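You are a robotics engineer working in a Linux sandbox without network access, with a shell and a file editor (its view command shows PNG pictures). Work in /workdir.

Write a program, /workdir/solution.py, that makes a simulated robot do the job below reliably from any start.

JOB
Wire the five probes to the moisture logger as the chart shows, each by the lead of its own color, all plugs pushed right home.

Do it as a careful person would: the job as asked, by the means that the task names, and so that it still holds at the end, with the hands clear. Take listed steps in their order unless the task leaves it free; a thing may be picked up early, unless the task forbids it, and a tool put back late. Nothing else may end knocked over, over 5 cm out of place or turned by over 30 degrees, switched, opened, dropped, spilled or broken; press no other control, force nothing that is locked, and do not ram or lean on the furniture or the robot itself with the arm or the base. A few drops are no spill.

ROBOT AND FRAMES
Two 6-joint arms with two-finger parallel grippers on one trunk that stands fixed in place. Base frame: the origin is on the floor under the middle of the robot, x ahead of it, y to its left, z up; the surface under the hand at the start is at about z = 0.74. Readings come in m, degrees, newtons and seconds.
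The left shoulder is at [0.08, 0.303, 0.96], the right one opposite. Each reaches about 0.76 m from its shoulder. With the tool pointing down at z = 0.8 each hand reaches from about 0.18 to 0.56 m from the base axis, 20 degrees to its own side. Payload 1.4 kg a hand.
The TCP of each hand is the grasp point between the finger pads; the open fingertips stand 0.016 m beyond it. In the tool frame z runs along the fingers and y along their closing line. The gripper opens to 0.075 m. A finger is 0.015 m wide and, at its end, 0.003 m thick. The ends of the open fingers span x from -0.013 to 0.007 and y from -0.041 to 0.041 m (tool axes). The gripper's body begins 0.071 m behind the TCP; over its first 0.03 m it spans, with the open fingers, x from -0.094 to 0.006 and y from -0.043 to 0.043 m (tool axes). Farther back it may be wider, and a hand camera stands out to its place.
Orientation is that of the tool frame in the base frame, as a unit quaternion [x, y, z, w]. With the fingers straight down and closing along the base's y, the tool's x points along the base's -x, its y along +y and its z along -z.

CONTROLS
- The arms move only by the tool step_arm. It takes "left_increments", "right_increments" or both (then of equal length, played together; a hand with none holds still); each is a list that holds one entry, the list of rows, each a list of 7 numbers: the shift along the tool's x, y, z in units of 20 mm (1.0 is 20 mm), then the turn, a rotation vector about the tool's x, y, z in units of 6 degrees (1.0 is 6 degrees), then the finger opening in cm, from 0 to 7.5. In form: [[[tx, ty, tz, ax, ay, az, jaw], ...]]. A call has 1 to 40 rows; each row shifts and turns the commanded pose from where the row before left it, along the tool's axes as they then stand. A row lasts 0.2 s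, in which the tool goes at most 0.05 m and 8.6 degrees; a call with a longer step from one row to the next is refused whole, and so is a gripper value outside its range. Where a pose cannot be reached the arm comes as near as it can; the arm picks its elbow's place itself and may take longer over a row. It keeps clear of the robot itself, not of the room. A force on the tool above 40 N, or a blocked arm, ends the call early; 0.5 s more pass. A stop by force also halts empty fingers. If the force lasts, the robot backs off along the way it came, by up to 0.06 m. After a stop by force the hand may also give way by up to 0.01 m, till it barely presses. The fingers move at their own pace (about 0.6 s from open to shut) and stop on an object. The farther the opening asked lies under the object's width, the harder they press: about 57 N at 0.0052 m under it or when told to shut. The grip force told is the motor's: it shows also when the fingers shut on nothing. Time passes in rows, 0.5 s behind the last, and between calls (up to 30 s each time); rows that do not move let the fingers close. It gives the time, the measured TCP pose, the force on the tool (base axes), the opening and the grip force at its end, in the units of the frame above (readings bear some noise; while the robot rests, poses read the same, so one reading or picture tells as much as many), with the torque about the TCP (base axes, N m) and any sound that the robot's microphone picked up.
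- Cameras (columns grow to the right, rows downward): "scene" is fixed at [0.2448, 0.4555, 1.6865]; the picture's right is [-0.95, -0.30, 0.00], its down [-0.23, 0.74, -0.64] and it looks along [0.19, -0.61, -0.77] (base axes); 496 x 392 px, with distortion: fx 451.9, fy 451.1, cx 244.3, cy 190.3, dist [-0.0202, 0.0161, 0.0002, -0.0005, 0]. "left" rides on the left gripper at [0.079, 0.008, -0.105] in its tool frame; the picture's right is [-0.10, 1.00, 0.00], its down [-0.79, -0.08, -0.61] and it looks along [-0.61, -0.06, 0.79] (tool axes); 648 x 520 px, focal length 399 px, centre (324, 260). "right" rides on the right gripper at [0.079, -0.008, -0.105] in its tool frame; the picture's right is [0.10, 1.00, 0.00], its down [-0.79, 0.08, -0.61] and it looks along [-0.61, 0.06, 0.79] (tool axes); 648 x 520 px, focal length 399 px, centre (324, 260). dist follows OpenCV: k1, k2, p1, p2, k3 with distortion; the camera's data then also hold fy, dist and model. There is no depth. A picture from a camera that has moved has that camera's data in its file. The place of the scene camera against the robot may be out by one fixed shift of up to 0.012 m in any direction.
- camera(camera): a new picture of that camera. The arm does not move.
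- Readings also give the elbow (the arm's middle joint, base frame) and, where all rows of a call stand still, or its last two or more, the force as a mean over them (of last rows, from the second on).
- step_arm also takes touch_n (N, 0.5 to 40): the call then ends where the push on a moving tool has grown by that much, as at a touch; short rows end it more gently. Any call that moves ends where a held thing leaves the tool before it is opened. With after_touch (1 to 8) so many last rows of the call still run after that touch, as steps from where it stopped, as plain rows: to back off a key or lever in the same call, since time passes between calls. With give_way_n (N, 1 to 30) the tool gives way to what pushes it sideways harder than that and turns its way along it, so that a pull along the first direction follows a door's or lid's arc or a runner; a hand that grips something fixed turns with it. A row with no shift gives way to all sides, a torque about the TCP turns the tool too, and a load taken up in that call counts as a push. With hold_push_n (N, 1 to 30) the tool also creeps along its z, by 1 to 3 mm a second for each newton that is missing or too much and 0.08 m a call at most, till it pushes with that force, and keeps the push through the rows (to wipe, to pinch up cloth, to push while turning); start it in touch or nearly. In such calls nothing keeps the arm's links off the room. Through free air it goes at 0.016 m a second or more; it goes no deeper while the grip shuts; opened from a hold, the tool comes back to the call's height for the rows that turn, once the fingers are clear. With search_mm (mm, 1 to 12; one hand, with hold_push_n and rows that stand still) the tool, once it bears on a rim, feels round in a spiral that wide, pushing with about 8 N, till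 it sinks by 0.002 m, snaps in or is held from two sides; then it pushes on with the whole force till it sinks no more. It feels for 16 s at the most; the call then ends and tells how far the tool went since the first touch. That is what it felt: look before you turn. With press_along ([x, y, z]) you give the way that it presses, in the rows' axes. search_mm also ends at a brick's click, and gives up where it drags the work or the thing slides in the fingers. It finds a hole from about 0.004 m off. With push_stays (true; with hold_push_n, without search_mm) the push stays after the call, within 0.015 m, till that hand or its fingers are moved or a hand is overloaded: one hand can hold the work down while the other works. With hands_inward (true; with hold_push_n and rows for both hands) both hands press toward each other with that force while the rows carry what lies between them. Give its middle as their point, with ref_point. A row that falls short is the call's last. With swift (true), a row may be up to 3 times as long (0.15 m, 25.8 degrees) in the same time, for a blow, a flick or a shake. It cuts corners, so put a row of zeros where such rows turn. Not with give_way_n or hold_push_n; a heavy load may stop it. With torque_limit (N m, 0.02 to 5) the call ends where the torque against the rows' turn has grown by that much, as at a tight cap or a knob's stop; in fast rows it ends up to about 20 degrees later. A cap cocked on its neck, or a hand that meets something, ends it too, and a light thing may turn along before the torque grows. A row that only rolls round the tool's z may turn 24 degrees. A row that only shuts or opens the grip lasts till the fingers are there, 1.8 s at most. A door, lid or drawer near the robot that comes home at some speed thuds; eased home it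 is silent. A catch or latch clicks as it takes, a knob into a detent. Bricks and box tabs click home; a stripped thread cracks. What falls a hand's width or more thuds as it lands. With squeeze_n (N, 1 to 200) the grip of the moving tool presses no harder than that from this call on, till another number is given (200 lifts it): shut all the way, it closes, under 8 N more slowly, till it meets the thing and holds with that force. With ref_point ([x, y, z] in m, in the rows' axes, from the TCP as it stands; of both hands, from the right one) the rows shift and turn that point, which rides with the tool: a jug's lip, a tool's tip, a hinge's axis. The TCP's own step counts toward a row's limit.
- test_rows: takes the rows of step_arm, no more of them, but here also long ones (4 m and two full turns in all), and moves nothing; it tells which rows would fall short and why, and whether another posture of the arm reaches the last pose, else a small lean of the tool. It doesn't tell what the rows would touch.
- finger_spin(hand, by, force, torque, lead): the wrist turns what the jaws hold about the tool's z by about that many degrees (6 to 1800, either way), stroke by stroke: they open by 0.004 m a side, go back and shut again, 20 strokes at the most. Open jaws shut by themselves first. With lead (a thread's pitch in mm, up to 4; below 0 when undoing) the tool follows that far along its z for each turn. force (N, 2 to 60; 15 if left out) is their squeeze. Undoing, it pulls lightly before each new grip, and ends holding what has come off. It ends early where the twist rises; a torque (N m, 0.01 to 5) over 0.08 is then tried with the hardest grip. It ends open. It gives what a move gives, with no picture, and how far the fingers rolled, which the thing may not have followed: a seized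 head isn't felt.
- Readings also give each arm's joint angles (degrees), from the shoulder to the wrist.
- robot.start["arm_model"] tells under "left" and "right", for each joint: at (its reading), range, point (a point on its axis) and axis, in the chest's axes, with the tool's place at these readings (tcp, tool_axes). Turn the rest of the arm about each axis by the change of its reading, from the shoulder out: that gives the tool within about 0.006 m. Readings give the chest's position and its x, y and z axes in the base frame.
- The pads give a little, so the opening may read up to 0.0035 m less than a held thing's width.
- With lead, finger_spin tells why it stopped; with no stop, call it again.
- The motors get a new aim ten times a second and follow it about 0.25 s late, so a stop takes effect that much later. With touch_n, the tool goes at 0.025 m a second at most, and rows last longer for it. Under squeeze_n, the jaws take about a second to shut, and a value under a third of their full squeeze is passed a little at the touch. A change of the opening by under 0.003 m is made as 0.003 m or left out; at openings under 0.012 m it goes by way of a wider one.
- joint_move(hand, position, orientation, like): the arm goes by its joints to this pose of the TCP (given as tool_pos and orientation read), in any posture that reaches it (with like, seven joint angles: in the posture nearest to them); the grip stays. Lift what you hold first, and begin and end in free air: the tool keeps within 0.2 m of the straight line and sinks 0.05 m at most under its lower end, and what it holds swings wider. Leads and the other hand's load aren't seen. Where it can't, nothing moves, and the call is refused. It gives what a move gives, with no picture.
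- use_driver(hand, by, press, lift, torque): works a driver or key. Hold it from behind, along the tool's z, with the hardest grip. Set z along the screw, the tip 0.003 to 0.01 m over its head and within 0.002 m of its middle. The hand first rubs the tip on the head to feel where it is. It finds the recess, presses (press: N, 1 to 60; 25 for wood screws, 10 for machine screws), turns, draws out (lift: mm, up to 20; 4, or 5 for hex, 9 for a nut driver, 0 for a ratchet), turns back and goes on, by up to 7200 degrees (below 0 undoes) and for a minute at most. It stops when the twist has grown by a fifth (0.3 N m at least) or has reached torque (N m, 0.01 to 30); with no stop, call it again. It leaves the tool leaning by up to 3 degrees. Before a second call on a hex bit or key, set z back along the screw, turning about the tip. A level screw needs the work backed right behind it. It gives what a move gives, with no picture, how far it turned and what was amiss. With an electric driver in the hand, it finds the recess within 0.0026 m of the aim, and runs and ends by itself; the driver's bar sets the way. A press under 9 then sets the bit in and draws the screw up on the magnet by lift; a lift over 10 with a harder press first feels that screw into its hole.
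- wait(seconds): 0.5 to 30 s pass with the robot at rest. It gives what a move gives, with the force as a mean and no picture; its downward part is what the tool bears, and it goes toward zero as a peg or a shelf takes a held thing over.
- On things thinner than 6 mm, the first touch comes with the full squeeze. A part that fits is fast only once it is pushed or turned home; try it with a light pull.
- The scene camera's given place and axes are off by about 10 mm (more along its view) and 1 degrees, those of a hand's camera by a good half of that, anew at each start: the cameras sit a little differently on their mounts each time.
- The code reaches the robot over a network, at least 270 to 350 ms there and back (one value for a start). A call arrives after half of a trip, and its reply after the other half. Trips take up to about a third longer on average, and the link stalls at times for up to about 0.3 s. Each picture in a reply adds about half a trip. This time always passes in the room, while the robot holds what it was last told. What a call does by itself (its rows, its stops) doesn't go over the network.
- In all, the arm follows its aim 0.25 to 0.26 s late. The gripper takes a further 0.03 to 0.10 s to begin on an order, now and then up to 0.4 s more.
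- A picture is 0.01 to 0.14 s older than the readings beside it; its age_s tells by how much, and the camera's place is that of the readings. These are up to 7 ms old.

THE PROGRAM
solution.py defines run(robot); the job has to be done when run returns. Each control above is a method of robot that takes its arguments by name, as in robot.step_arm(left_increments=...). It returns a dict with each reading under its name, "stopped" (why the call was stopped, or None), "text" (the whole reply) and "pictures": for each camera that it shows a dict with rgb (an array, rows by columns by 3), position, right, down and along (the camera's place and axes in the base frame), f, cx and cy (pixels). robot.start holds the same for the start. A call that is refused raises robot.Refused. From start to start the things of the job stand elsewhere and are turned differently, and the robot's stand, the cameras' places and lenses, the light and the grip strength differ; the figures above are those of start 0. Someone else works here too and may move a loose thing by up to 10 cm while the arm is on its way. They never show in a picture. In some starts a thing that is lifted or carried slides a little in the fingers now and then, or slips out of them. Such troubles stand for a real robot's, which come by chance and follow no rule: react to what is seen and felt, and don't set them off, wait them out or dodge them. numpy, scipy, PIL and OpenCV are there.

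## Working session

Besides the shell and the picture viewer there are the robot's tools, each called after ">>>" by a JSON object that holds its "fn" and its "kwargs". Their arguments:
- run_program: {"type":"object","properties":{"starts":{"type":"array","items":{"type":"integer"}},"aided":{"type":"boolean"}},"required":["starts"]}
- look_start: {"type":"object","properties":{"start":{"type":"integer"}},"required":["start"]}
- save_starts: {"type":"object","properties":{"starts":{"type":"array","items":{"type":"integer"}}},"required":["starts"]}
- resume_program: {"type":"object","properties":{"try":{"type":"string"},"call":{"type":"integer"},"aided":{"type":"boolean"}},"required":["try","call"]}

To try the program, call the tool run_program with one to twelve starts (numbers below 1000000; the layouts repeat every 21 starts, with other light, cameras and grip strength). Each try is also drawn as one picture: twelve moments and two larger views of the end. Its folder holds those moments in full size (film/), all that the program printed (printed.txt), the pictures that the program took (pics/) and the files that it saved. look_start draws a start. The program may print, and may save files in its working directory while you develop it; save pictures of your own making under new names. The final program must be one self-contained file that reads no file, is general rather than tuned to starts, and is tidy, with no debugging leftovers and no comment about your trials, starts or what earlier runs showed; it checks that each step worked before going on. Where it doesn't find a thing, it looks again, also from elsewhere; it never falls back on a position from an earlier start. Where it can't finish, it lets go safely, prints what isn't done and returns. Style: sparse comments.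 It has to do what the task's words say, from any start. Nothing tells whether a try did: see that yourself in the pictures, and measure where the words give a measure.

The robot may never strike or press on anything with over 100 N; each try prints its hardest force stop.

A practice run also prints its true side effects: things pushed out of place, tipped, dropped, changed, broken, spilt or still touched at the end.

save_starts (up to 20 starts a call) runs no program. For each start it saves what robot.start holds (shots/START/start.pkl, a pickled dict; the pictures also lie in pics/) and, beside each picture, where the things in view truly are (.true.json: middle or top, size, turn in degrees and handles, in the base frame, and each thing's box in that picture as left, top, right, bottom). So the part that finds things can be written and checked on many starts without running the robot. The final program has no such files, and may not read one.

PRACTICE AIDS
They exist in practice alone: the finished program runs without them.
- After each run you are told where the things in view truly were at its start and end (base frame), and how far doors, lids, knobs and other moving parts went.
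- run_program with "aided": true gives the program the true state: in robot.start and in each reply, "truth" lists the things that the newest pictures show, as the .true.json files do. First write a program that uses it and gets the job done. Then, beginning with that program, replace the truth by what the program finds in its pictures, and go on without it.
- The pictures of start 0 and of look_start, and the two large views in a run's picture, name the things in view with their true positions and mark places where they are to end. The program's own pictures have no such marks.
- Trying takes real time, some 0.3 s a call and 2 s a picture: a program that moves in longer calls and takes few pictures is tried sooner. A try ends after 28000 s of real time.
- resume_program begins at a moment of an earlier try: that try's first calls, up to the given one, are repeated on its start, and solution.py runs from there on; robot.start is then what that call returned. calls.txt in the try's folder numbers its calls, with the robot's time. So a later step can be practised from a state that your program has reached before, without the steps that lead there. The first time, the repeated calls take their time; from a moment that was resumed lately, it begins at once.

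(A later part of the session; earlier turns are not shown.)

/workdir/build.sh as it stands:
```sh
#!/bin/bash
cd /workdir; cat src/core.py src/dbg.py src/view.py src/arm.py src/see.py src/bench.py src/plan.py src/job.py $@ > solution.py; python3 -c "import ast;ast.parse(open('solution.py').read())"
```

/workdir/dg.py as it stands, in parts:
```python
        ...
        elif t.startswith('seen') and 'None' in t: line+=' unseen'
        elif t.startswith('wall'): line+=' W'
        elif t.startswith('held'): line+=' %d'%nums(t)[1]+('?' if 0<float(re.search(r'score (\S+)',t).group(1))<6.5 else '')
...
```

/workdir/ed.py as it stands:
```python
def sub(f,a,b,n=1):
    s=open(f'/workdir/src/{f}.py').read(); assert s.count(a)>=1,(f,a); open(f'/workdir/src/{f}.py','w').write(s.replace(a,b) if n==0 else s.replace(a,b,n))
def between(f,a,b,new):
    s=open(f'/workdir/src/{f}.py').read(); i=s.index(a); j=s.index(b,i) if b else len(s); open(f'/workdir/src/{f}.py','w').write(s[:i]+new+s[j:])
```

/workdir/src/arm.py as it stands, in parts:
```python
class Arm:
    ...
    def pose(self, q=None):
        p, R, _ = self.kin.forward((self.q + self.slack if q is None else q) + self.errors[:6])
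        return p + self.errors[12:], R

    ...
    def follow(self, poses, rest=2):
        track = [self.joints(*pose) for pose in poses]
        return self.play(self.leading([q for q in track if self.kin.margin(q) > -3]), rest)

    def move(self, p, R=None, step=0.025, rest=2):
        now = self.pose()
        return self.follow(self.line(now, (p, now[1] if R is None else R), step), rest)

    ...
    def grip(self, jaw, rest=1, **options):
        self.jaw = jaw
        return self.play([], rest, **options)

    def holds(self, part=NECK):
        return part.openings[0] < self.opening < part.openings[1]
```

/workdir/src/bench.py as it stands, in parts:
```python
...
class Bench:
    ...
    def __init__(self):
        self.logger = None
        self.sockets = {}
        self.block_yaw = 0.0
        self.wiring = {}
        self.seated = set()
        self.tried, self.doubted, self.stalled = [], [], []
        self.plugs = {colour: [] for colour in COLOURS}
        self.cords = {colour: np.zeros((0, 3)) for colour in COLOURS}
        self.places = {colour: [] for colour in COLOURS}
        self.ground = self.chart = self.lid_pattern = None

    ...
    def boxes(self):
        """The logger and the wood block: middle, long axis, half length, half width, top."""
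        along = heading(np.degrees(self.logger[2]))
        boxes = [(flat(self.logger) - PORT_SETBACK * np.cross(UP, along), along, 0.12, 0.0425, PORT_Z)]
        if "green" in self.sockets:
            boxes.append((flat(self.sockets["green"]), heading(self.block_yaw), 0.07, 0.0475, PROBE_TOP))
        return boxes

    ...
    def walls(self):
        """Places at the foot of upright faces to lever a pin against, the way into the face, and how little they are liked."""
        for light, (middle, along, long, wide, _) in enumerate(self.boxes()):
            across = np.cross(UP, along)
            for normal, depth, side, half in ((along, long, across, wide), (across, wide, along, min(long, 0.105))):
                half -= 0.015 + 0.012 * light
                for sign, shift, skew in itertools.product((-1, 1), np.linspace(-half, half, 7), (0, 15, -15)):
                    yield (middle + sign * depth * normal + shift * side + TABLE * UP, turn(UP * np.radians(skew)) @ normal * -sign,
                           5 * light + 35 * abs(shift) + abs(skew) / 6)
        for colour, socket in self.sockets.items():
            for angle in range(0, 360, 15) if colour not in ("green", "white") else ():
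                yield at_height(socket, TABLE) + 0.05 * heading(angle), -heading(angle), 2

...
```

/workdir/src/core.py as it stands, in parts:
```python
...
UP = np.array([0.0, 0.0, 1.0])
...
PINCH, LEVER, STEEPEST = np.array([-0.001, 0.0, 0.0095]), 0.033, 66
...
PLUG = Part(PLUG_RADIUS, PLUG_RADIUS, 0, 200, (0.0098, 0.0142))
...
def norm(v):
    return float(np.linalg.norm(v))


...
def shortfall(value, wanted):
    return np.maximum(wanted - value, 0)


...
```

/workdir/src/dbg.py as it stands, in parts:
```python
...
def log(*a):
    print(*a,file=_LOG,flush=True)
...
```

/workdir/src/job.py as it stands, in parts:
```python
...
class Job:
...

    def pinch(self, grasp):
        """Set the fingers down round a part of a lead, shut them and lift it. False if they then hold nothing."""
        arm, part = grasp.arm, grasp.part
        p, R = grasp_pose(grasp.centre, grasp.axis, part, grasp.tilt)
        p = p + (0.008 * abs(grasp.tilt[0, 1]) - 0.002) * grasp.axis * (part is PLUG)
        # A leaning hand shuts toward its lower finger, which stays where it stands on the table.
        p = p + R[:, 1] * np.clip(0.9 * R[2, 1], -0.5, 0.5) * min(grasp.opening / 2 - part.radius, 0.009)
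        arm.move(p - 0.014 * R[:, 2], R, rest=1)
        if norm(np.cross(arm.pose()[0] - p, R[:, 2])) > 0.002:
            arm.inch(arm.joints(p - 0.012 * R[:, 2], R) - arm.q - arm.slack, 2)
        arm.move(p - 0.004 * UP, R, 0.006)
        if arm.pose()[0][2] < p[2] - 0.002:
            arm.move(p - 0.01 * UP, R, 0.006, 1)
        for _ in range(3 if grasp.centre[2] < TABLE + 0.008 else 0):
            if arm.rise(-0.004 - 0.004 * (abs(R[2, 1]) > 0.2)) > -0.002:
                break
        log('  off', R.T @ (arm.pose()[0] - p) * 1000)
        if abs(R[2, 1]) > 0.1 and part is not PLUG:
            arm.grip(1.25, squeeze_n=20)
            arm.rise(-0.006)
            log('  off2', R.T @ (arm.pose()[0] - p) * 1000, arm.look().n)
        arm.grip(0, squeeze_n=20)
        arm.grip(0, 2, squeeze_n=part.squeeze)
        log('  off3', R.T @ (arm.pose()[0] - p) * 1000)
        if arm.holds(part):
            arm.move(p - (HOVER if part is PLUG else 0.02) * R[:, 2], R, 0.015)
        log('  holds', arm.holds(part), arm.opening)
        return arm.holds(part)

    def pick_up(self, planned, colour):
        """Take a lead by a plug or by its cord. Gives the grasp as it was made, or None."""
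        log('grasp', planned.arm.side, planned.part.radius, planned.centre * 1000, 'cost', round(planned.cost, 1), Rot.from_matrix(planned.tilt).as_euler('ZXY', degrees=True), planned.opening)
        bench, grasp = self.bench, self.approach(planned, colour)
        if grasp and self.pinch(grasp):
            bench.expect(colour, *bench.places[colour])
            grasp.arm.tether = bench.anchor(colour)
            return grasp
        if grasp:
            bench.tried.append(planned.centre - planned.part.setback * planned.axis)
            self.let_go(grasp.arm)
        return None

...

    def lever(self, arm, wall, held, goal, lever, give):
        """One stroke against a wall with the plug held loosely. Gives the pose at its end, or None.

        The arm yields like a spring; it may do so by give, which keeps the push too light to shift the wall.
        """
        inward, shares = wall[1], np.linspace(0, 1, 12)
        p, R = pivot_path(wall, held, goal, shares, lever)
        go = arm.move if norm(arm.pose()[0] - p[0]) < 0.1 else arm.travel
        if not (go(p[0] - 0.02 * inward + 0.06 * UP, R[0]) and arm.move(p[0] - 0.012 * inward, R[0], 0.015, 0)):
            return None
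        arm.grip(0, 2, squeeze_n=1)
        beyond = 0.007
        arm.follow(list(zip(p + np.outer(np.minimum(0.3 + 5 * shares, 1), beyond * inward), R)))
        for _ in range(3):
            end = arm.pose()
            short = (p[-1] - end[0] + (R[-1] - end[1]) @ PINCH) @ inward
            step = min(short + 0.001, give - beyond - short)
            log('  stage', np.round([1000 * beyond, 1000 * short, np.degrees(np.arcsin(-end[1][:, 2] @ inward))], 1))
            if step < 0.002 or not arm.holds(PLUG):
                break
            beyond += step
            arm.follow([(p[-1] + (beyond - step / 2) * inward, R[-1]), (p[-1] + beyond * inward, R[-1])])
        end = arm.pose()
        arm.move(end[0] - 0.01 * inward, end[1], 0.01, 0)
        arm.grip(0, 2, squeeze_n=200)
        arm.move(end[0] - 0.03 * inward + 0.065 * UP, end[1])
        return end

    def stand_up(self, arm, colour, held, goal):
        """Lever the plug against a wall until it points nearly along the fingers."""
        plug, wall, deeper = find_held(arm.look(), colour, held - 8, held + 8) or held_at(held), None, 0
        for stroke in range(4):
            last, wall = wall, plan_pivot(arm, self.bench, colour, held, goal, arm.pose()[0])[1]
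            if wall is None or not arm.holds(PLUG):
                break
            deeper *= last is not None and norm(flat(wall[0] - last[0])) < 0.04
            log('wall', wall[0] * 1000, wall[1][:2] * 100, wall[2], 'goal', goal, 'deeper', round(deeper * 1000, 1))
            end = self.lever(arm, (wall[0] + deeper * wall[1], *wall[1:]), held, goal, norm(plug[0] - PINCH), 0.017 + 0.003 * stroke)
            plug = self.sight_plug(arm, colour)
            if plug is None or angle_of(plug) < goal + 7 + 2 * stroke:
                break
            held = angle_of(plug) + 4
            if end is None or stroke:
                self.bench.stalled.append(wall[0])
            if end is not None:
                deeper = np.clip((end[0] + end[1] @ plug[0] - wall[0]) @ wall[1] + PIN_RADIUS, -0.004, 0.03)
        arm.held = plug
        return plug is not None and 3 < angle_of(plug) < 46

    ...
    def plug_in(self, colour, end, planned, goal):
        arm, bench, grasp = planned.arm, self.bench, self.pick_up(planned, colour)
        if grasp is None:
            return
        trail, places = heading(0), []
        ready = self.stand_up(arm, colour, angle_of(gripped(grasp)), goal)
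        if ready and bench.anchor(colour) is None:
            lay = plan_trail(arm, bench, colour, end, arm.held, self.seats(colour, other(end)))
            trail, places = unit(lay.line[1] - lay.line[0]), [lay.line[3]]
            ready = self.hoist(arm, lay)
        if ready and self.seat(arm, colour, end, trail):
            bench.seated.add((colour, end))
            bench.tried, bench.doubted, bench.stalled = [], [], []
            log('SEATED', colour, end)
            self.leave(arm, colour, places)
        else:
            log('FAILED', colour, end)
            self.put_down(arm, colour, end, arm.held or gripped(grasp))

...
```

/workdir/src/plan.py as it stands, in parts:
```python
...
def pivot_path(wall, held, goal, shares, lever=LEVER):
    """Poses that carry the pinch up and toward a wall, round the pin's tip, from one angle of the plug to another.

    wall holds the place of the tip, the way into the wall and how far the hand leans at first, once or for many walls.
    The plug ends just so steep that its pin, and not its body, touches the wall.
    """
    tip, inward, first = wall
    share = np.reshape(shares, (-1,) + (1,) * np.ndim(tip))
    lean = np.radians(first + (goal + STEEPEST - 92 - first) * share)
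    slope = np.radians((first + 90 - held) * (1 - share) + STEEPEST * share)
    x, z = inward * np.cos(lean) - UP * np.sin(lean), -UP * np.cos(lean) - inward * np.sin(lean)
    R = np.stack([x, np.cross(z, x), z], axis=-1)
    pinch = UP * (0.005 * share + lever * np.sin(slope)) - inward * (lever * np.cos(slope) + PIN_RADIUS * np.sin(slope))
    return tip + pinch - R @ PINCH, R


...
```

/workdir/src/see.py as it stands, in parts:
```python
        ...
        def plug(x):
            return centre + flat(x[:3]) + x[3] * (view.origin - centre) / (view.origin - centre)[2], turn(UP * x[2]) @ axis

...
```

>>> {"fn": "resume_program", "kwargs": {"try": "026_start1", "call": 106, "aided": true}}

```text
start 1: the program crashed; ended at 423 s after 69 calls; force stops 0; side effects: none; picture: runs/031_start1/film.png
truly, at the start (base frame, m): blue probe lead middle [0.373, -0.512, 0.743]; blue probe plug middle [0.366, -0.385, 0.746], turned -1.0 degrees; blue probe plug middle [0.413, -0.391, 0.746], turned 23.0 degrees; green probe lead middle [0.648, -0.265, 0.743]; green probe plug middle [0.593, -0.154, 0.746], turned -165.0 degrees; green probe plug middle [0.637, -0.135, 0.746], turned -162.0 degrees; yellow probe lead middle [0.382, 0.097, 0.743]; yellow probe plug middle [0.35, 0.221, 0.746], turned 36.0 degrees; yellow probe plug middle [0.398, 0.224, 0.746], turned 15.0 degrees; white probe lead middle [0.568, 0.168, 0.743]; white probe plug middle [0.472, 0.243, 0.746], turned 166.0 degrees; white probe plug middle [0.52, 0.24, 0.746], turned 161.0 degrees; red probe lead middle [0.616, -0.634, 0.743]; red probe plug middle [0.594, -0.509, 0.746], turned -170.0 degrees; air probe stand middle [0.467, -0.498, 0.775], turned -86.0 degrees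; door slab core middle [0.506, -0.348, 0.775], turned -78.0 degrees
truly, at the end (base frame, m): blue probe lead middle [0.488, -0.116, 0.825]; green probe lead middle [0.648, -0.265, 0.743]; green probe plug middle [0.593, -0.154, 0.746], turned -165.0 degrees; green probe plug middle [0.637, -0.135, 0.746], turned -162.0 degrees; yellow probe lead middle [0.382, 0.097, 0.743]; yellow probe plug middle [0.35, 0.221, 0.746], turned 36.0 degrees; yellow probe plug middle [0.398, 0.224, 0.746], turned 15.0 degrees; white probe lead middle [0.568, 0.168, 0.743]; white probe plug middle [0.472, 0.243, 0.746], turned 166.0 degrees; white probe plug middle [0.52, 0.24, 0.746], turned 161.0 degrees; red probe lead middle [0.616, -0.634, 0.743]; red probe plug middle [0.549, -0.526, 0.746], turned 59.0 degrees; red probe plug middle [0.594, -0.509, 0.746], turned -170.0 degrees; air probe stand middle [0.467, -0.498, 0.775], turned -86.0 degrees
Traceback (most recent call last):
  File "solution.py", line 2145, in run
    job.wire(colour)
    ~~~~~~~~^^^^^^^^
  File "solution.py", line 2128, in wire
    moves = 0 if self.advance(colour, self.open_ends(colour)[0], 9 + 4 * moves) else moves + 1
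                 ~~~~~~~~~~~~^^^^^^^^^^^^^^^^^^^^^^^^^^^^^^^^^^^^^^^^^^^^^^^^^^
  File "solution.py", line 2103, in advance
    self.move_by_plug(colour, end, grasp)
    ~~~~~~~~~~~~~~~~~^^^^^^^^^^^^^^^^^^^^
  File "solution.py", line 1871, in move_by_plug
    grasp = self.pick_up(planned, colour)
  File "solution.py", line 1807, in pick_up
    bench, grasp = self.bench, self.approach(planned, colour)
                               ~~~~~~~~~~~~~^^^^^^^^^^^^^^^^^
  File "solution.py", line 1746, in approach
    bench, arm, cord = self.bench, self.use(grasp.arm), self.bench.cords[colour] - grasp.centre
                                   ~~~~~~~~^^^^^^^^^^^
  File "solution.py", line 1525, in use
    arm.settle()
    ~~~~~~~~~~^^
  File "solution.py", line 444, in settle
    self.read(self.robot.joint_move(hand=self.side, position=p.tolist(), like=np.insert(np.degrees(q), 2, 0).tolist(),
              ~~~~~~~~~~~~~~~~~~~~~^^^^^^^^^^^^^^^^^^^^^^^^^^^^^^^^^^^^^^^^^^^^^^^^^^^^^^^^^^^^^^^^^^^^^^^^^^^^^^^^^^^
  File "solution.py", line 184, in f
    if _N[0]>PARAM.get('limit',1500): raise SystemError('limit')
                                      ^^^^^^^^^^^^^^^^^^^^^^^^^^
SystemError: limit
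```

```bash
cd /workdir && python3 dg.py 031_start1; sed -n '/holds True/,$p' runs/031_start1/log.txt | grep -v " pic " | sed 's/elbow.*//' | head -70
```

```text
== runs/031_start1
106 b (380,-445>-110)v1 probe:2.3 GR[0,0,0][1,2,3][2,3,3] 82? W 52 W 33 W 22 23 Ht3....p SEATED
170 y (341,219>91)(389,222>91)v1 port:15.6 GR[180,0,-33]
  holds True 0.0118
  held 121 blue alpha 82.0 [-0.3  0.9] score 5.8 TRUE 69/111
wall [ 377.5 -332.3  749. ] [  1.9 100. ] [30.] goal 22 deeper 0
#122 right t 311.6 p [ 376.1 -371.8  828.9] lag [ 0.2  0.9 -1.4  1.1  0.7  1. ] F [-6.3 -1.8  0.2] open 11.8 53.3 
#123 right t 313.2 p [ 371.3 -364.1  768.8] lag [ 0.4  0.9  0.4 -1.2  0.7  0.8] F [ 1.  -0.5  1.5] open 11.8 52.9 
#124 right t 315.0 p [ 374.2 -364.   766.9] lag [ 0.3  0.8 -0.   0.3  0.6  0.6] F [-2.1 -1.2  1.9] open 12.6 5.6 
#125 right t 319.1 p [ 377.9 -355.5  785.7] lag [ 0.5  0.8 -0.8  1.4 -4.1 -0.3] F [-6.5  0.1  0. ] open 12.6 5.2 
  stage [ 7.  11.  -0.5]
#126 right t 320.2 p [ 380.6 -359.9  787.3] lag [-0.3  0.9 -1.1  0.7 -1.2 -1. ] F [-5.1  3.2  0.8] open 12.6 5.1 
#127 right t 321.5 p [ 381.4 -357.4  787.5] lag [-0.1  0.7 -0.8  0.6 -0.5 -0.2] F [-5.4  3.5  0.9] open 11.8 56.8 
#128 right t 323.3 p [ 377.7 -384.2  850.4] lag [-0.6 -0.9 -1.4  1.   0.6 -0.7] F [-1.3  0.7 -2.7] open 11.8 57.2 
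  held 129 blue alpha 52.5 [1.2 0.5] score 7.6 TRUE 48
wall [ 377.5 -332.3  749. ] [  1.9 100. ] [-3.5] goal 22 deeper 1.3
#130 right t 325.5 p [ 374.8 -375.7  829.6] lag [-0.4  0.6  0.4 -0.4 -0.6 -0.5] F [0.9 0.6 1.9] open 11.8 57.4 
#131 right t 327.1 p [ 372.5 -366.   771.7] lag [ 0.4  0.8  0.6 -1.4 -0.6  0.9] F [-0.2 -0.8  2.2] open 11.8 56.7 
#132 right t 329.0 p [ 375.6 -367.6  770. ] lag [ 0.1  0.6  0.4 -0.2 -0.5  0.5] F [-0.4 -1.3  2.6] open 12.6 5.6 
#133 right t 333.1 p [ 376.4 -349.   785.1] lag [ 1.  -1.5  0.5  1.6 -3.1  0.4] F [ 2.3 -4.6 -2.5] open 12.6 4.7 
  stage [ 7.   5.1 -1.5]
#134 right t 335.3 p [ 378.4 -345.3  786.3] lag [ 1.2 -1.2  0.5  0.7 -3.3  0.7] F [ 2.7 -5.5 -1.9] open 12.6 5.0 
  stage [13.1  1.3 -1.2]
#135 right t 336.9 p [ 378.7 -343.9  787.9] lag [ 1.3 -1.2 -0.8  1.2 -3.4  0.9] F [-2.7 -3.5 -4. ] open 12.6 5.3 
  stage [15.4 -0.  -1.2]
#136 right t 338.0 p [ 380.5 -349.8  789.5] lag [-0.4  1.2 -1.4  1.1 -1.3 -0.9] F [-5.3  3.   0.7] open 12.6 5.5 
#137 right t 339.2 p [ 381.  -347.6  788.5] lag [-0.2  0.7 -0.9  0.7 -0.8 -0.4] F [-5.2  2.4  1.8] open 12.0 57.0 
#138 right t 341.1 p [ 378.6 -375.3  851.2] lag [-0.2 -1.4 -1.   0.9  0.4 -0.5] F [-0.1  1.2 -3.9] open 11.8 57.4 
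  held 139 blue alpha 33.0 [-1.1  0.5] score 10.5 TRUE 30
wall [382.  -92.3 749. ] [  -1.9 -100. ] [-4] goal 22 deeper 0.0
#140 right t 350.6 p [ 392.2 -100.2  918.1] lag [ 0.4  1.5 -1.8  0.   0.8 -1.4] F [-7.9 -5.9 -2.4] open 12.0 56.8 
#141 right t 353.5 p [381.7 -52.7 837.4] lag [ 0.1  1.1  0.3 -0.3  0.6 -0.7] F [ 0.8 -0.2  2.9] open 12.0 57.1 
#142 right t 355.1 p [381.7 -65.7 779.2] lag [-0.4  1.   0.6 -1.3  0.4 -0.5] F [0.2 1.  1.8] open 12.0 56.9 
#143 right t 356.9 p [381.9 -62.8 776.1] lag [-0.3  1.   0.  -0.   0.5 -0.3] F [-1.4 -0.9  2.3] open 12.6 6.0 
#144 right t 360.5 p [381.1 -74.5 780.8] lag [-0.9 -1.8  0.7  2.8  1.3 -0.5] F [ 4.8  7.5 -2.5] open 12.6 5.4 
  stage [ 7.   5.6 -1.6]
#145 right t 362.7 p [382.2 -78.  783.3] lag [-1.1 -1.5  0.9  1.6  2.8 -0.8] F [ 3.4  6.2 -1.7] open 12.6 4.9 
  stage [13.6  2.3 -1. ]
#146 right t 364.8 p [382.7 -80.1 783.9] lag [-1.2 -1.5  1.   1.7  2.8 -0.7] F [ 5.3  9.1 -0.9] open 12.6 5.0 
  stage [16.9  0.2 -0.9]
#147 right t 366.0 p [386.9 -71.7 785. ] lag [ 0.3  1.1 -1.1  1.1  0.7  0.7] F [-5.7 -6.1  1.4] open 12.6 4.5 
#148 right t 367.2 p [387.9 -74.9 785.4] lag [ 0.3  1.1 -1.1  0.8  0.5  0.5] F [-3.9 -4.1  1. ] open 12.0 57.1 
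#149 right t 369.3 p [382.7 -49.9 847.2] lag [ 0.2 -1.  -1.6  1.1 -0.6  0.7] F [-1.7 -1.8 -2.6] open 12.0 56.4 
  held 150 blue alpha 22.0 [-3.   0.5] score 9.8 TRUE -22/20
#151 right t 376.3 p [496.1 -77.3 866.2] lag [-0.3  1.   0.9 -0.9 -0.4  0.6] F [1.  0.2 3.3] open 11.8 57.0 
  held 152 blue alpha 23.0 [-3.   0.5] score 9.8 TRUE 19/25
  hole 152 [-1.   1.1  0. ] seat 0.4 true [0.505, -0.069, 0.859] tilt 3 yaw 17.0
#153 right t 378.5 p [496.6 -67.8 853.3] lag [ 0.2  1.  -1.  -0.9  0.3  0.6] F [-7.  -4.2 -0.4] open 11.8 57.3 
#154 right t 380.1 p [496.5 -72.7 843.1] lag [ 0.1  1.4 -0.4  0.2  0.1  0.1] F [-5.2 -3.5  1.2] open 11.8 56.6 
#155 right t 381.5 p [496.7 -73.  843. ] lag [ 0.   1.7  0.  -0.2  0.   0. ] F [-1.8 -2.1  4.3] open 11.8 57.2 
  offset 156 [1.3 2.1] score 0.75 shift [ 1.  -2.4] tip [ 1.7  0.5 -0.8] true [0.506, -0.066, 0.836] tilt 2 yaw 17.0
#157 right t 383.6 p [495.9 -74.6 840.6] lag [ 0.1  5.1  3.1  4.1  0.5 -0.2] F [-1.4 -0.2 13.5] open 11.8 57.0 
  pressed -2.4
#158 right t 385.0 p [496.7 -73.4 842.8] lag [-0.   1.3  0.7  1.   0.2 -0. ] F [-2.4 -0.8  3.7] open 11.8 57.0 
  offset 159 [1.3 2.1] score 0.74 shift [ 0.8 -2.9] tip [ 1.7  0.2 -1. ] true [0.506, -0.066, 0.836] tilt 2 yaw 17.0
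#160 right t 386.9 p [497.2 -73.  844.5] lag [-0.1 -1.4 -0.1 -0.1 -0.1 -0.1] F [ 5.1  2.1 -1.1] open 11.8 57.1 
  steer [3.2 6.6]
#161 right t 389.0 p [497.8 -75.  844. ] lag [-0.   0.  -0.3  0.9  0.5 -0. ] F [ 1.9  0.3 -1.1] open 11.8 57.4 
  steer [ 2.5 -0.4]
#162 right t 391.0 p [496.8 -75.3 843.5] lag [-0.   0.  -0.3  1.1  0.1 -0. ] F [ 0.1 -0.1 -0.4] open 11.8 57.3 
  steer [0.2 0.2]
#163 right t 392.5 p [497.  -75.5 843. ] lag [ 0.   1.2 -0.  -0.2  0.   0. ] F [0.1 0.3 2.2] open 11.8 56.8 
  offset 164 [-0.5  0.1] score 0.77 shift [ 1.9 -2.6] tip [ 2.1 -2.3 -0.7] true [0.506, -0.068, 0.836] tilt 2 yaw 17.0
#165 right t 394.6 p [493.9 -76.8 831.9] lag [-0.   4.1  2.8  4.5  0.3 -0. ] F [ 0.9 -0.1 11.1] open 11.8 56.6 
  pressed -11.2
  offset 166 [-11.5   0.7] score 0.56 shift [-1.9 -4.6] tip [ -1.6  -3.9 -11.9] true [0.505, -0.069, 0.827] tilt 1 yaw 17.0
#167 right t 396.5 p [493.2 -77.1 826. ] lag [-0.1  6.   3.8  5.2  0.2 -0. ] F [ 1.   0.1 17. ] open 11.8 56.8 
  push 16 0 0 True
#168 right t 398.4 p [495.9 -75.5 829.8] lag [ 0.   0.5 -0.1  0.6  0.1 -0.1] F [3.  2.2 1.8] open 11.8 57.5 
  pushed True depth 13.2
SEATED blue probe
#169 right t 400.0 p [496.  -75.7 830. ] lag [ 0.   0.5 -0.1  0.6  0.1 -0.1] F [-1.6  0.2 -0.4] open 23.7 0.0 
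#170 right t 401.9 p [497.9 -74.9 874.5] lag [ 0.1 -1.7 -1.3  1.6  0.1 -0. ] F [-0.6 -0.6 -3.1] open 23.7 0.0 
```

```bash
cd /workdir && cat > /tmp/e.py <<'E'
from ed import *
between('job','    def lever(self','    def stand_up','''    def lever(self, arm, wall, held, goal, lever):
        """One stroke against a wall with the plug held loosely. Gives the pose at its end, or None."""
        inward, shares = wall[1], np.linspace(0, 1, 13)
        p, R = pivot_path(wall, held, goal, shares, lever)
        go = arm.move if norm(arm.pose()[0] - p[0]) < 0.1 else arm.travel
        if not (go(p[0] - 0.02 * inward + 0.06 * UP, R[0]) and arm.move(p[0] - 0.012 * inward, R[0], 0.015, 0)):
            return None
        arm.grip(0, 2, squeeze_n=1)
        # The arm yields like a spring, so it is aimed beyond the path by as much as it falls short.
        beyond, step = 0.002, 0.008
        for stage in (np.arange(7), np.arange(7, 13), [12, 12], [12, 12], [12, 12]):
            lead = beyond + step * np.minimum(np.arange(1, len(stage) + 1) / 2, 1)
            if not (arm.follow(list(zip(p[stage] + np.outer(lead, inward), R[stage]))) and arm.holds(PLUG)):
                break
            end, k, beyond = arm.pose(), stage[-1], lead[-1]
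            step = np.clip((p[k] - end[0] + (R[k] - end[1]) @ PINCH) @ inward, -0.006, 0.006)
            log('  stage', np.round([1000 * beyond, 1000 * step, np.degrees(np.arcsin(-end[1][:, 2] @ inward))], 1), arm.squeeze)
            if k == 12 and step < 0.0015:
                break
        end = arm.pose()
        arm.move(end[0] - 0.01 * inward, end[1], 0.01, 0)
        arm.grip(0, 2, squeeze_n=200)
        arm.move(end[0] - 0.03 * inward + 0.065 * UP, end[1])
        return end

''')
sub('job',', norm(plug[0] - PINCH), 0.017 + 0.003 * stroke)',', norm(plug[0] - PINCH))')
sub('job','''            if end is None or stroke:
''','''            if end is None or stroke > 0:
''')
sub('plan','''(goal + STEEPEST - 92 - first) * share)
    slope = np.radians((first + 90 - held) * (1 - share) + STEEPEST * share)''','''(goal + STEEPEST - 92 - first) * share ** 2)
    slope = np.radians(STEEPEST + (first + 90 - held - STEEPEST) * (1 - share) ** 2)''')
sub('bench','''        for light, (middle, along, long, wide, _) in enumerate(self.boxes()):
            across = np.cross(UP, along)
''','''        for light, (middle, along, long, wide, _) in enumerate(self.boxes()):
            across, drift = np.cross(UP, along), middle - self.homes.setdefault(light, middle)
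''')
sub('bench','''                           5 * light + 35 * abs(shift) + abs(skew) / 6)''','''                           5 * light + 35 * abs(shift) + abs(skew) / 6 + 400 * shortfall(sign * normal @ drift, -0.012))''')
sub('bench','self.sockets = {}\n','self.sockets, self.homes = {}, {}\n')
E
python3 /tmp/e.py; ./build.sh; echo "{'limit':400,'resume':'/workdir/runs/026_start1/ck106.pkl'}" > param; sed -i "s/elif t.startswith('wall'): line+=' W'/elif t.startswith('wall'): line+=' W'\n        elif t.startswith('stage'): line+='|%d'%nums(t)[0]/" dg.py; python3 - <<'E'
import numpy as np
# drift along +y by 3 cm, wall on -y side (sign*normal=-y): cost should be positive
print(400*np.maximum(-0.012-(np.array([0,-1.,0])@np.array([0,0.03,0])),0))
E
```

```text
7.199999999999999
```

>>> {"fn": "resume_program", "kwargs": {"try": "026_start1", "call": 106, "aided": true}}

```text
start 1: the program crashed; ended at 952 s after 294 calls; force stops 0; side effects: ml white lead b is still touched; ml white lead is still touched; picture: runs/032_start1/film.png
truly, at the start (base frame, m): blue probe lead middle [0.373, -0.512, 0.743]; blue probe plug middle [0.366, -0.385, 0.746], turned -1.0 degrees; blue probe plug middle [0.413, -0.391, 0.746], turned 23.0 degrees; green probe lead middle [0.648, -0.265, 0.743]; green probe plug middle [0.593, -0.154, 0.746], turned -165.0 degrees; green probe plug middle [0.637, -0.135, 0.746], turned -162.0 degrees; yellow probe lead middle [0.382, 0.097, 0.743]; yellow probe plug middle [0.35, 0.221, 0.746], turned 36.0 degrees; yellow probe plug middle [0.398, 0.224, 0.746], turned 15.0 degrees; white probe lead middle [0.568, 0.168, 0.743]; white probe plug middle [0.472, 0.243, 0.746], turned 166.0 degrees; white probe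 plug middle [0.52, 0.24, 0.746], turned 161.0 degrees; red probe lead middle [0.616, -0.634, 0.743]; red probe plug middle [0.594, -0.509, 0.746], turned -170.0 degrees; air probe stand middle [0.467, -0.498, 0.775], turned -86.0 degrees; door slab core middle [0.506, -0.348, 0.775], turned -78.0 degrees
truly, at the end (base frame, m): blue probe lead middle [0.488, -0.107, 0.821]; blue probe plug middle [0.506, -0.069, 0.822], turned 17.0 degrees; green probe lead middle [0.648, -0.265, 0.743]; green probe plug middle [0.593, -0.154, 0.746], turned -165.0 degrees; green probe plug middle [0.637, -0.135, 0.746], turned -162.0 degrees; yellow probe plug middle [0.506, -0.348, 0.822], turned 5.0 degrees; white probe lead middle [0.372, -0.102, 0.817]; white probe plug middle [0.393, -0.032, 0.839], turned -75.0 degrees; red probe lead middle [0.616, -0.634, 0.743]; window slab core middle [0.506, -0.069, 0.775], turned -93.0 degrees; moisture logger middle [0.387, -0.199, 0.762], turned -91.0 degrees; oak test block middle [0.51, 0.1, 0.775], turned -76.0 degrees; wiring chart middle [0.82, -0.127, 0.873], turned -103.0 degrees
Traceback (most recent call last):
  File "solution.py", line 2142, in run
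    job.wire(colour)
    ~~~~~~~~^^^^^^^^
  File "solution.py", line 2125, in wire
    moves = 0 if self.advance(colour, self.open_ends(colour)[0], 9 + 4 * moves) else moves + 1
                 ~~~~~~~~~~~~^^^^^^^^^^^^^^^^^^^^^^^^^^^^^^^^^^^^^^^^^^^^^^^^^^
  File "solution.py", line 2096, in advance
    self.plug_in(colour, end, grasp, goal)
    ~~~~~~~~~~~~^^^^^^^^^^^^^^^^^^^^^^^^^^
  File "solution.py", line 2074, in plug_in
    ready = self.stand_up(arm, colour, angle_of(gripped(grasp)), goal)
  File "solution.py", line 1952, in stand_up
    plug = self.sight_plug(arm, colour)
  File "solution.py", line 1910, in sight_plug
    plug = find_held(arm.look(), colour)
                     ~~~~~~~~^^
  File "solution.py", line 404, in look
    picture = self.robot.camera(camera=self.side)["pictures"][self.side]
              ~~~~~~~~~~~~~~~~~^^^^^^^^^^^^^^^^^^
  File "solution.py", line 184, in f
    if _N[0]>PARAM.get('limit',1500): raise SystemError('limit')
                                      ^^^^^^^^^^^^^^^^^^^^^^^^^^
SystemError: limit
```

```bash
cd /workdir && python3 dg.py 032_start1; grep -E "^wall|eased|stage|held|SEATED|FAILED" runs/032_start1/log.txt | cut -c1-150
```

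```text
== runs/032_start1
106 b (380,-445>-110)v1 probe:2.3 GR[0,0,0][0,3,3][1,2,3] 82? W|10|11|17 38 W|10|11 29 31 Ht3..p SEATED
154 y (341,217>90)(388,220>92)v1 port:15.2 GR[180,0,-33][-1,-4,-2][0,-2,-2] put[361,-392] HO
181 y (362,-434>113)v1 port:1.4 GR[12,0,8][0,-2,2][1,-4,2] 78 W|10|12|18 60 W|10|14|15 18 HO logger 19 H-t2 20 Ht2...pppp SEATED
248 y (351,108>90)v1 probe:3.2 GR[-24,0,15][-3,0,-1][-2,-2,-1] 68 W|10|14|19 20 18 Ht1...ppp SEATED
299 w (462,240>85)(509,236>85)v1 port:34.9 GL[180,0,0][-1,0,6][-1,2,6] put[367,-17] HO
323 w (370,12>-70)v1 port:-0.7 GR[0,0,15][-1,1,-1][0,3,0] 69 W|10|15|21 18 HO 17 Ht6...ppp SEATED
372 w (362,51>125)v1 probe:-2.8 GR[0,0,15][-3,0,-1][-2,-4,0] 70 W|10|14|20|23
  held 122 blue alpha 82.0 [0.6 0.9] score 5.8 TRUE 69/111
wall [ 377.5 -332.3  749. ] [  1.9 100. ] [30.] goal 22 deeper 0
  stage [10.   1.7 23.8] 4.7
  stage [11.7  6.   0.2] 5.2
  stage [17.7 -0.6 -0. ] 5.0
  held 132 blue alpha 38.5 [-0.   0.5] score 9.7 TRUE 34
wall [ 377.5 -332.3  749. ] [  1.9 100. ] [-4] goal 22 deeper 6.6
  stage [10.   1.7 -1.9] 5.4
  stage [11.7  1.  -1.2] 5.1
  held 141 blue alpha 29.0 [-1.2  0.4] score 10.4 TRUE -28/26
  held 144 blue alpha 31.7 [-0.8  0.3] score 9.4 TRUE 26/32
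SEATED blue probe
  held 196 yellow alpha 78.7 [-1.2  0.3] score 7.9 TRUE 80/84
wall [ 377.5 -332.3  749. ] [  1.9 100. ] [22.2] goal 22 deeper 0
  stage [10.   2.  17.9] 5.2
  stage [12.   6.   0.1] 5.4
  stage [18.  -0.4 -0. ] 4.1
  held 206 yellow alpha 60.0 [-1.1  0.5] score 8.7 TRUE 69/111
wall [ 377.5 -332.3  749. ] [  1.9 100. ] [4.] goal 22 deeper 13.0
  stage [10.   4.   5.1] 5.5
  stage [14.   1.8 -0.7] 5.5
  stage [15.8 -5.  -1.6] 5.1
  held 216 yellow alpha 18.0 [-4.5  0.2] score 10.2 TRUE -22/20
  held 224 yellow alpha 19.0 [-3.9  0.3] score 10.1 TRUE 16/20
  held 228 yellow alpha 20.0 [-3.9  0.1] score 9.9 TRUE 16/20
SEATED yellow port
  held 266 yellow alpha 68.3 [2.1 0.3] score 9.2 TRUE 74/76
wall [381.1 -78.1 749. ] [  -1.9 -100. ] [16.3] goal 22 deeper 0
  stage [10.   4.3 13.8] 5.1
  stage [14.3  5.6 -0.4] 4.6
  stage [19.9 -6.  -1.5] 4.0
  held 277 yellow alpha 20.0 [-1.2  0.2] score 9.6 TRUE -24/22
  held 279 yellow alpha 18.0 [-1.2 -0.2] score 9.8 TRUE 18/20
SEATED yellow probe
  held 339 white alpha 69.5 [2.7 0.3] score 7.9 TRUE 75
wall [381.1 -78.1 749. ] [  -1.9 -100. ] [15.] goal 22 deeper 0
  stage [10.   5.5 12.9] 5.0
  stage [15.5  6.   0.3] 4.4
  stage [21.5 -6.  -1.3] 3.9
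  held 349 white alpha 18.3 [-2.2 -0.3] score 9.2 TRUE -26/24
  held 355 white alpha 17.0 [-2.1 -0.3] score 9.2 TRUE 12/24
SEATED white port
  held 390 white alpha 70.0 [4.5 0.3] score 7.8 TRUE 75
wall [381.1 -78.1 749. ] [  -1.9 -100. ] [15.] goal 22 deeper 0
  stage [10.   4.9 13. ] 4.9
  stage [14.9  6.   0.9] 5.1
  stage [20.9  2.4  0.6] 4.8
  stage [23.3  0.8  0.8] 5.0
```

```bash
cd /workdir && cat > /tmp/e.py <<'E'
from ed import *
sub('job','''    def pinch(self, grasp):
''','''    def pinch(self, grasp, lightly):
''')
sub('job','''        arm.grip(0, 2, squeeze_n=part.squeeze)
''','''        if lightly and arm.holds(part):
            arm.move(arm.pose()[0] + 0.001 * UP, R, rest=0)
            arm.grip(1.7, squeeze_n=1)
            arm.grip(0, 3)
        else:
            arm.grip(0, 2, squeeze_n=part.squeeze)
''')
sub('job',"log('  holds', arm.holds(part), arm.opening)","log('  holds', arm.holds(part), arm.opening, arm.squeeze)")
sub('job','def pick_up(self, planned, colour):','def pick_up(self, planned, colour, lightly=False):')
sub('job','self.pinch(grasp):','self.pinch(grasp, lightly):')
sub('job','planned.arm, self.bench, self.pick_up(planned, colour)','planned.arm, self.bench, self.pick_up(planned, colour, True)')
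sub('job','''        arm.grip(0, 2, squeeze_n=1)
''','''        if arm.squeeze > 10:
            arm.grip(0, 2, squeeze_n=1)
''')
E
python3 /tmp/e.py; ./build.sh; echo "{'limit':360,'resume':'/workdir/runs/026_start1/ck106.pkl'}" > param
```

```text
(no output)
```

>>> {"fn": "resume_program", "kwargs": {"try": "026_start1", "call": 106, "aided": true}}

```text
start 1: the program crashed; ended at 881 s after 254 calls; force stops 0; side effects: ml white lead a is still touched; ml white lead is still touched; picture: runs/033_start1/film.png
truly, at the start (base frame, m): blue probe lead middle [0.373, -0.512, 0.743]; blue probe plug middle [0.366, -0.385, 0.746], turned -1.0 degrees; blue probe plug middle [0.413, -0.391, 0.746], turned 23.0 degrees; green probe lead middle [0.648, -0.265, 0.743]; green probe plug middle [0.593, -0.154, 0.746], turned -165.0 degrees; green probe plug middle [0.637, -0.135, 0.746], turned -162.0 degrees; yellow probe lead middle [0.382, 0.097, 0.743]; yellow probe plug middle [0.35, 0.221, 0.746], turned 36.0 degrees; yellow probe plug middle [0.398, 0.224, 0.746], turned 15.0 degrees; white probe lead middle [0.568, 0.168, 0.743]; white probe plug middle [0.472, 0.243, 0.746], turned 166.0 degrees; white probe plug middle [0.52, 0.24, 0.746], turned 161.0 degrees; red probe lead middle [0.616, -0.634, 0.743]; red probe plug middle [0.594, -0.509, 0.746], turned -170.0 degrees; air probe stand middle [0.467, -0.498, 0.775], turned -86.0 degrees; door slab core middle [0.506, -0.348, 0.775], turned -78.0 degrees
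truly, at the end (base frame, m): blue probe lead middle [0.488, -0.106, 0.822]; blue probe plug middle [0.393, -0.106, 0.797], turned -47.0 degrees; blue probe plug middle [0.506, -0.069, 0.822], turned 17.0 degrees; green probe lead middle [0.648, -0.265, 0.743]; green probe plug middle [0.593, -0.154, 0.746], turned -165.0 degrees; green probe plug middle [0.637, -0.135, 0.746], turned -162.0 degrees; yellow probe lead middle [0.488, -0.268, 0.826]; yellow probe plug middle [0.392, -0.196, 0.797], turned 50.0 degrees; yellow probe plug middle [0.506, -0.348, 0.822], turned 3.0 degrees; white probe lead middle [0.349, -0.387, 0.786]; white probe plug middle [0.398, -0.25, 0.811], turned 155.0 degrees; white probe plug middle [0.347, -0.549, 0.747], turned -47.0 degrees; red probe plug middle [0.594, -0.509, 0.746], turned -170.0 degrees; moisture logger middle [0.387, -0.196, 0.762], turned -90.0 degrees; middle slab core middle [0.505, -0.209, 0.775], turned -94.0 degrees; door slab core middle [0.506, -0.348, 0.775], turned -78.0 degrees
Traceback (most recent call last):
  File "solution.py", line 2148, in run
    job.wire(colour)
    ~~~~~~~~^^^^^^^^
  File "solution.py", line 2131, in wire
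    moves = 0 if self.advance(colour, self.open_ends(colour)[0], 9 + 4 * moves) else moves + 1
                 ~~~~~~~~~~~~^^^^^^^^^^^^^^^^^^^^^^^^^^^^^^^^^^^^^^^^^^^^^^^^^^
  File "solution.py", line 2102, in advance
    self.plug_in(colour, end, grasp, goal)
    ~~~~~~~~~~~~^^^^^^^^^^^^^^^^^^^^^^^^^^
  File "solution.py", line 2085, in plug_in
    if ready and self.seat(arm, colour, end, trail):
                 ~~~~~~~~~^^^^^^^^^^^^^^^^^^^^^^^^^
  File "solution.py", line 2065, in seat
    if self.insert(arm, colour, end, trail):
       ~~~~~~~~~~~^^^^^^^^^^^^^^^^^^^^^^^^^
  File "solution.py", line 2017, in insert
    arm.steer(target)
    ~~~~~~~~~^^^^^^^^
  File "solution.py", line 534, in steer
    self.inch(np.clip(step, -0.04, 0.04), 4)
    ~~~~~~~~~^^^^^^^^^^^^^^^^^^^^^^^^^^^^^^^
  File "solution.py", line 501, in inch
    return self.play([self.q + aim - step * rest for rest in np.linspace(0, 1, rows)[::-1]])
           ~~~~~~~~~^^^^^^^^^^^^^^^^^^^^^^^^^^^^^^^^^^^^^^^^^^^^^^^^^^^^^^^^^^^^^^^^^^^^^^^^
  File "solution.py", line 429, in play
    reply = self.robot.step_arm(**{self.side + "_increments": [rows]}, **options)
  File "solution.py", line 184, in f
    if _N[0]>PARAM.get('limit',1500): raise SystemError('limit')
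                                      ^^^^^^^^^^^^^^^^^^^^^^^^^^
SystemError: limit
```

```bash
cd /workdir && python3 dg.py 033_start1; grep -E "^wall|holds|stage|held|SEATED|FAILED" runs/033_start1/log.txt | cut -c1-150
```

```text
== runs/033_start1
106 b (381,-445>-110)v1 probe:2.3 GR[0,0,0][-2,2,3][-2,2,2] 82? W|10|11|17 40 W|10|13 26 27 Ht3..p SEATED
155 y (342,219>90)(389,222>90)v1 port:15.4 GR[180,0,-33][-2,-4,-1][-1,-3,-1] put[361,-392] HO
182 y (363,-432>121)v1 port:2.9 GR[-12,0,0][2,0,3][2,-1,1] 87 W|10|11|17 71 W|10|15|18 19 HO logger 20 H-t2 logger logger 21 Ht2....pppp SEATED
252 y (352,67>95)v1 probe:2.6 GR[-24,0,15][-1,1,0][0,-2,-1] 68 W|10|13|19 24 20 20 Ht1..p SEATED
296 w (462,239>84)(509,235>85)v1 port:36.5 GL[180,0,0][-2,1,6][-1,3,6] put[368,-19] HO
320 w (374,5>-73)v1 port:0.2 GR[0,0,15][-1,1,-1][0,4,-1] 69 W|10|15|21 19 HO 20 Ht4.
  holds True 0.0126 6.1
  held 124 blue alpha 82.0 [1.5 0.5] score 5.1 TRUE 70/112
wall [ 377.5 -332.3  749. ] [  1.9 100. ] [30.] goal 22 deeper 0
  stage [10.   1.9 23.7] 4.9
  stage [11.9  6.   0.1] 4.7
  stage [17.9  0.3 -0. ] 4.7
  held 133 blue alpha 40.5 [0.9 0.6] score 9.4 TRUE 35
wall [ 377.5 -332.3  749. ] [  1.9 100. ] [-4] goal 22 deeper 6.6
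  stage [10.   3.6 -1.3] 4.9
  stage [13.6  0.5 -1.2] 5.0
  held 142 blue alpha 26.5 [-0.3  0.5] score 10.1 TRUE -26/24
  held 145 blue alpha 27.5 [-0.3  0.6] score 8.9 TRUE 23/29
SEATED blue probe
  holds True 0.0115 56.7
  holds True 0.0124 5.5
  held 199 yellow alpha 87.0 [-2.1  0.3] score 7.3 TRUE 90
wall [ 377.5 -332.3  749. ] [  1.9 100. ] [30.] goal 22 deeper 0
  stage [10.   1.5 23.6] 4.3
  stage [11.5  6.   0. ] 6.2
  stage [17.5  0.3 -0.1] 4.3
  held 208 yellow alpha 71.5 [-2.1  0.3] score 8.3 TRUE 75/105
wall [ 377.5 -332.3  749. ] [  1.9 100. ] [15.5] goal 22 deeper 14.0
  stage [10.   5.2 13.7] 5.5
  stage [15.2  3.7  0.3] 5.6
  stage [18.9 -4.2 -1. ] 4.6
  held 218 yellow alpha 19.0 [-5.4  0.2] score 10.5 TRUE -23/21
  held 226 yellow alpha 20.0 [-5.   0.2] score 10.5 TRUE 18/20
  held 230 yellow alpha 21.0 [-5.1  0.2] score 10.3 TRUE 18/22
SEATED yellow port
  holds True 0.0126 5.6
  held 272 yellow alpha 68.8 [1.  0.5] score 8.6 TRUE 62/88
wall [381.8 -80.2 749. ] [  -1.9 -100. ] [16.3] goal 22 deeper 0
  stage [10.   3.3 13.6] 4.7
  stage [13.3  6.   0. ] 5.5
  stage [19.3 -2.5 -0.7] 4.7
  held 282 yellow alpha 24.0 [-0.6  0.5] score 9.3 TRUE -20/20
  held 284 yellow alpha 20.0 [-0.9  0.3] score 10.8 TRUE 18/28
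  held 286 yellow alpha 20.0 [-0.9  0.3] score 10.6 TRUE 18/20
SEATED yellow probe
  holds True 0.0115 54.8
  holds True 0.0126 5.5
  held 338 white alpha 69.5 [2.4 0.2] score 7.5 TRUE 75
wall [381.8 -80.2 749. ] [  -1.9 -100. ] [15.] goal 22 deeper 0
  stage [10.   5.6 12.9] 4.1
  stage [15.6  6.   0.7] 4.9
  stage [21.6 -6.  -1.1] 4.5
  held 347 white alpha 19.0 [-2.1 -0.1] score 9.7 TRUE -24/22
  held 355 white alpha 20.0 [-2.4 -0.1] score 9.0 TRUE 15/23
```

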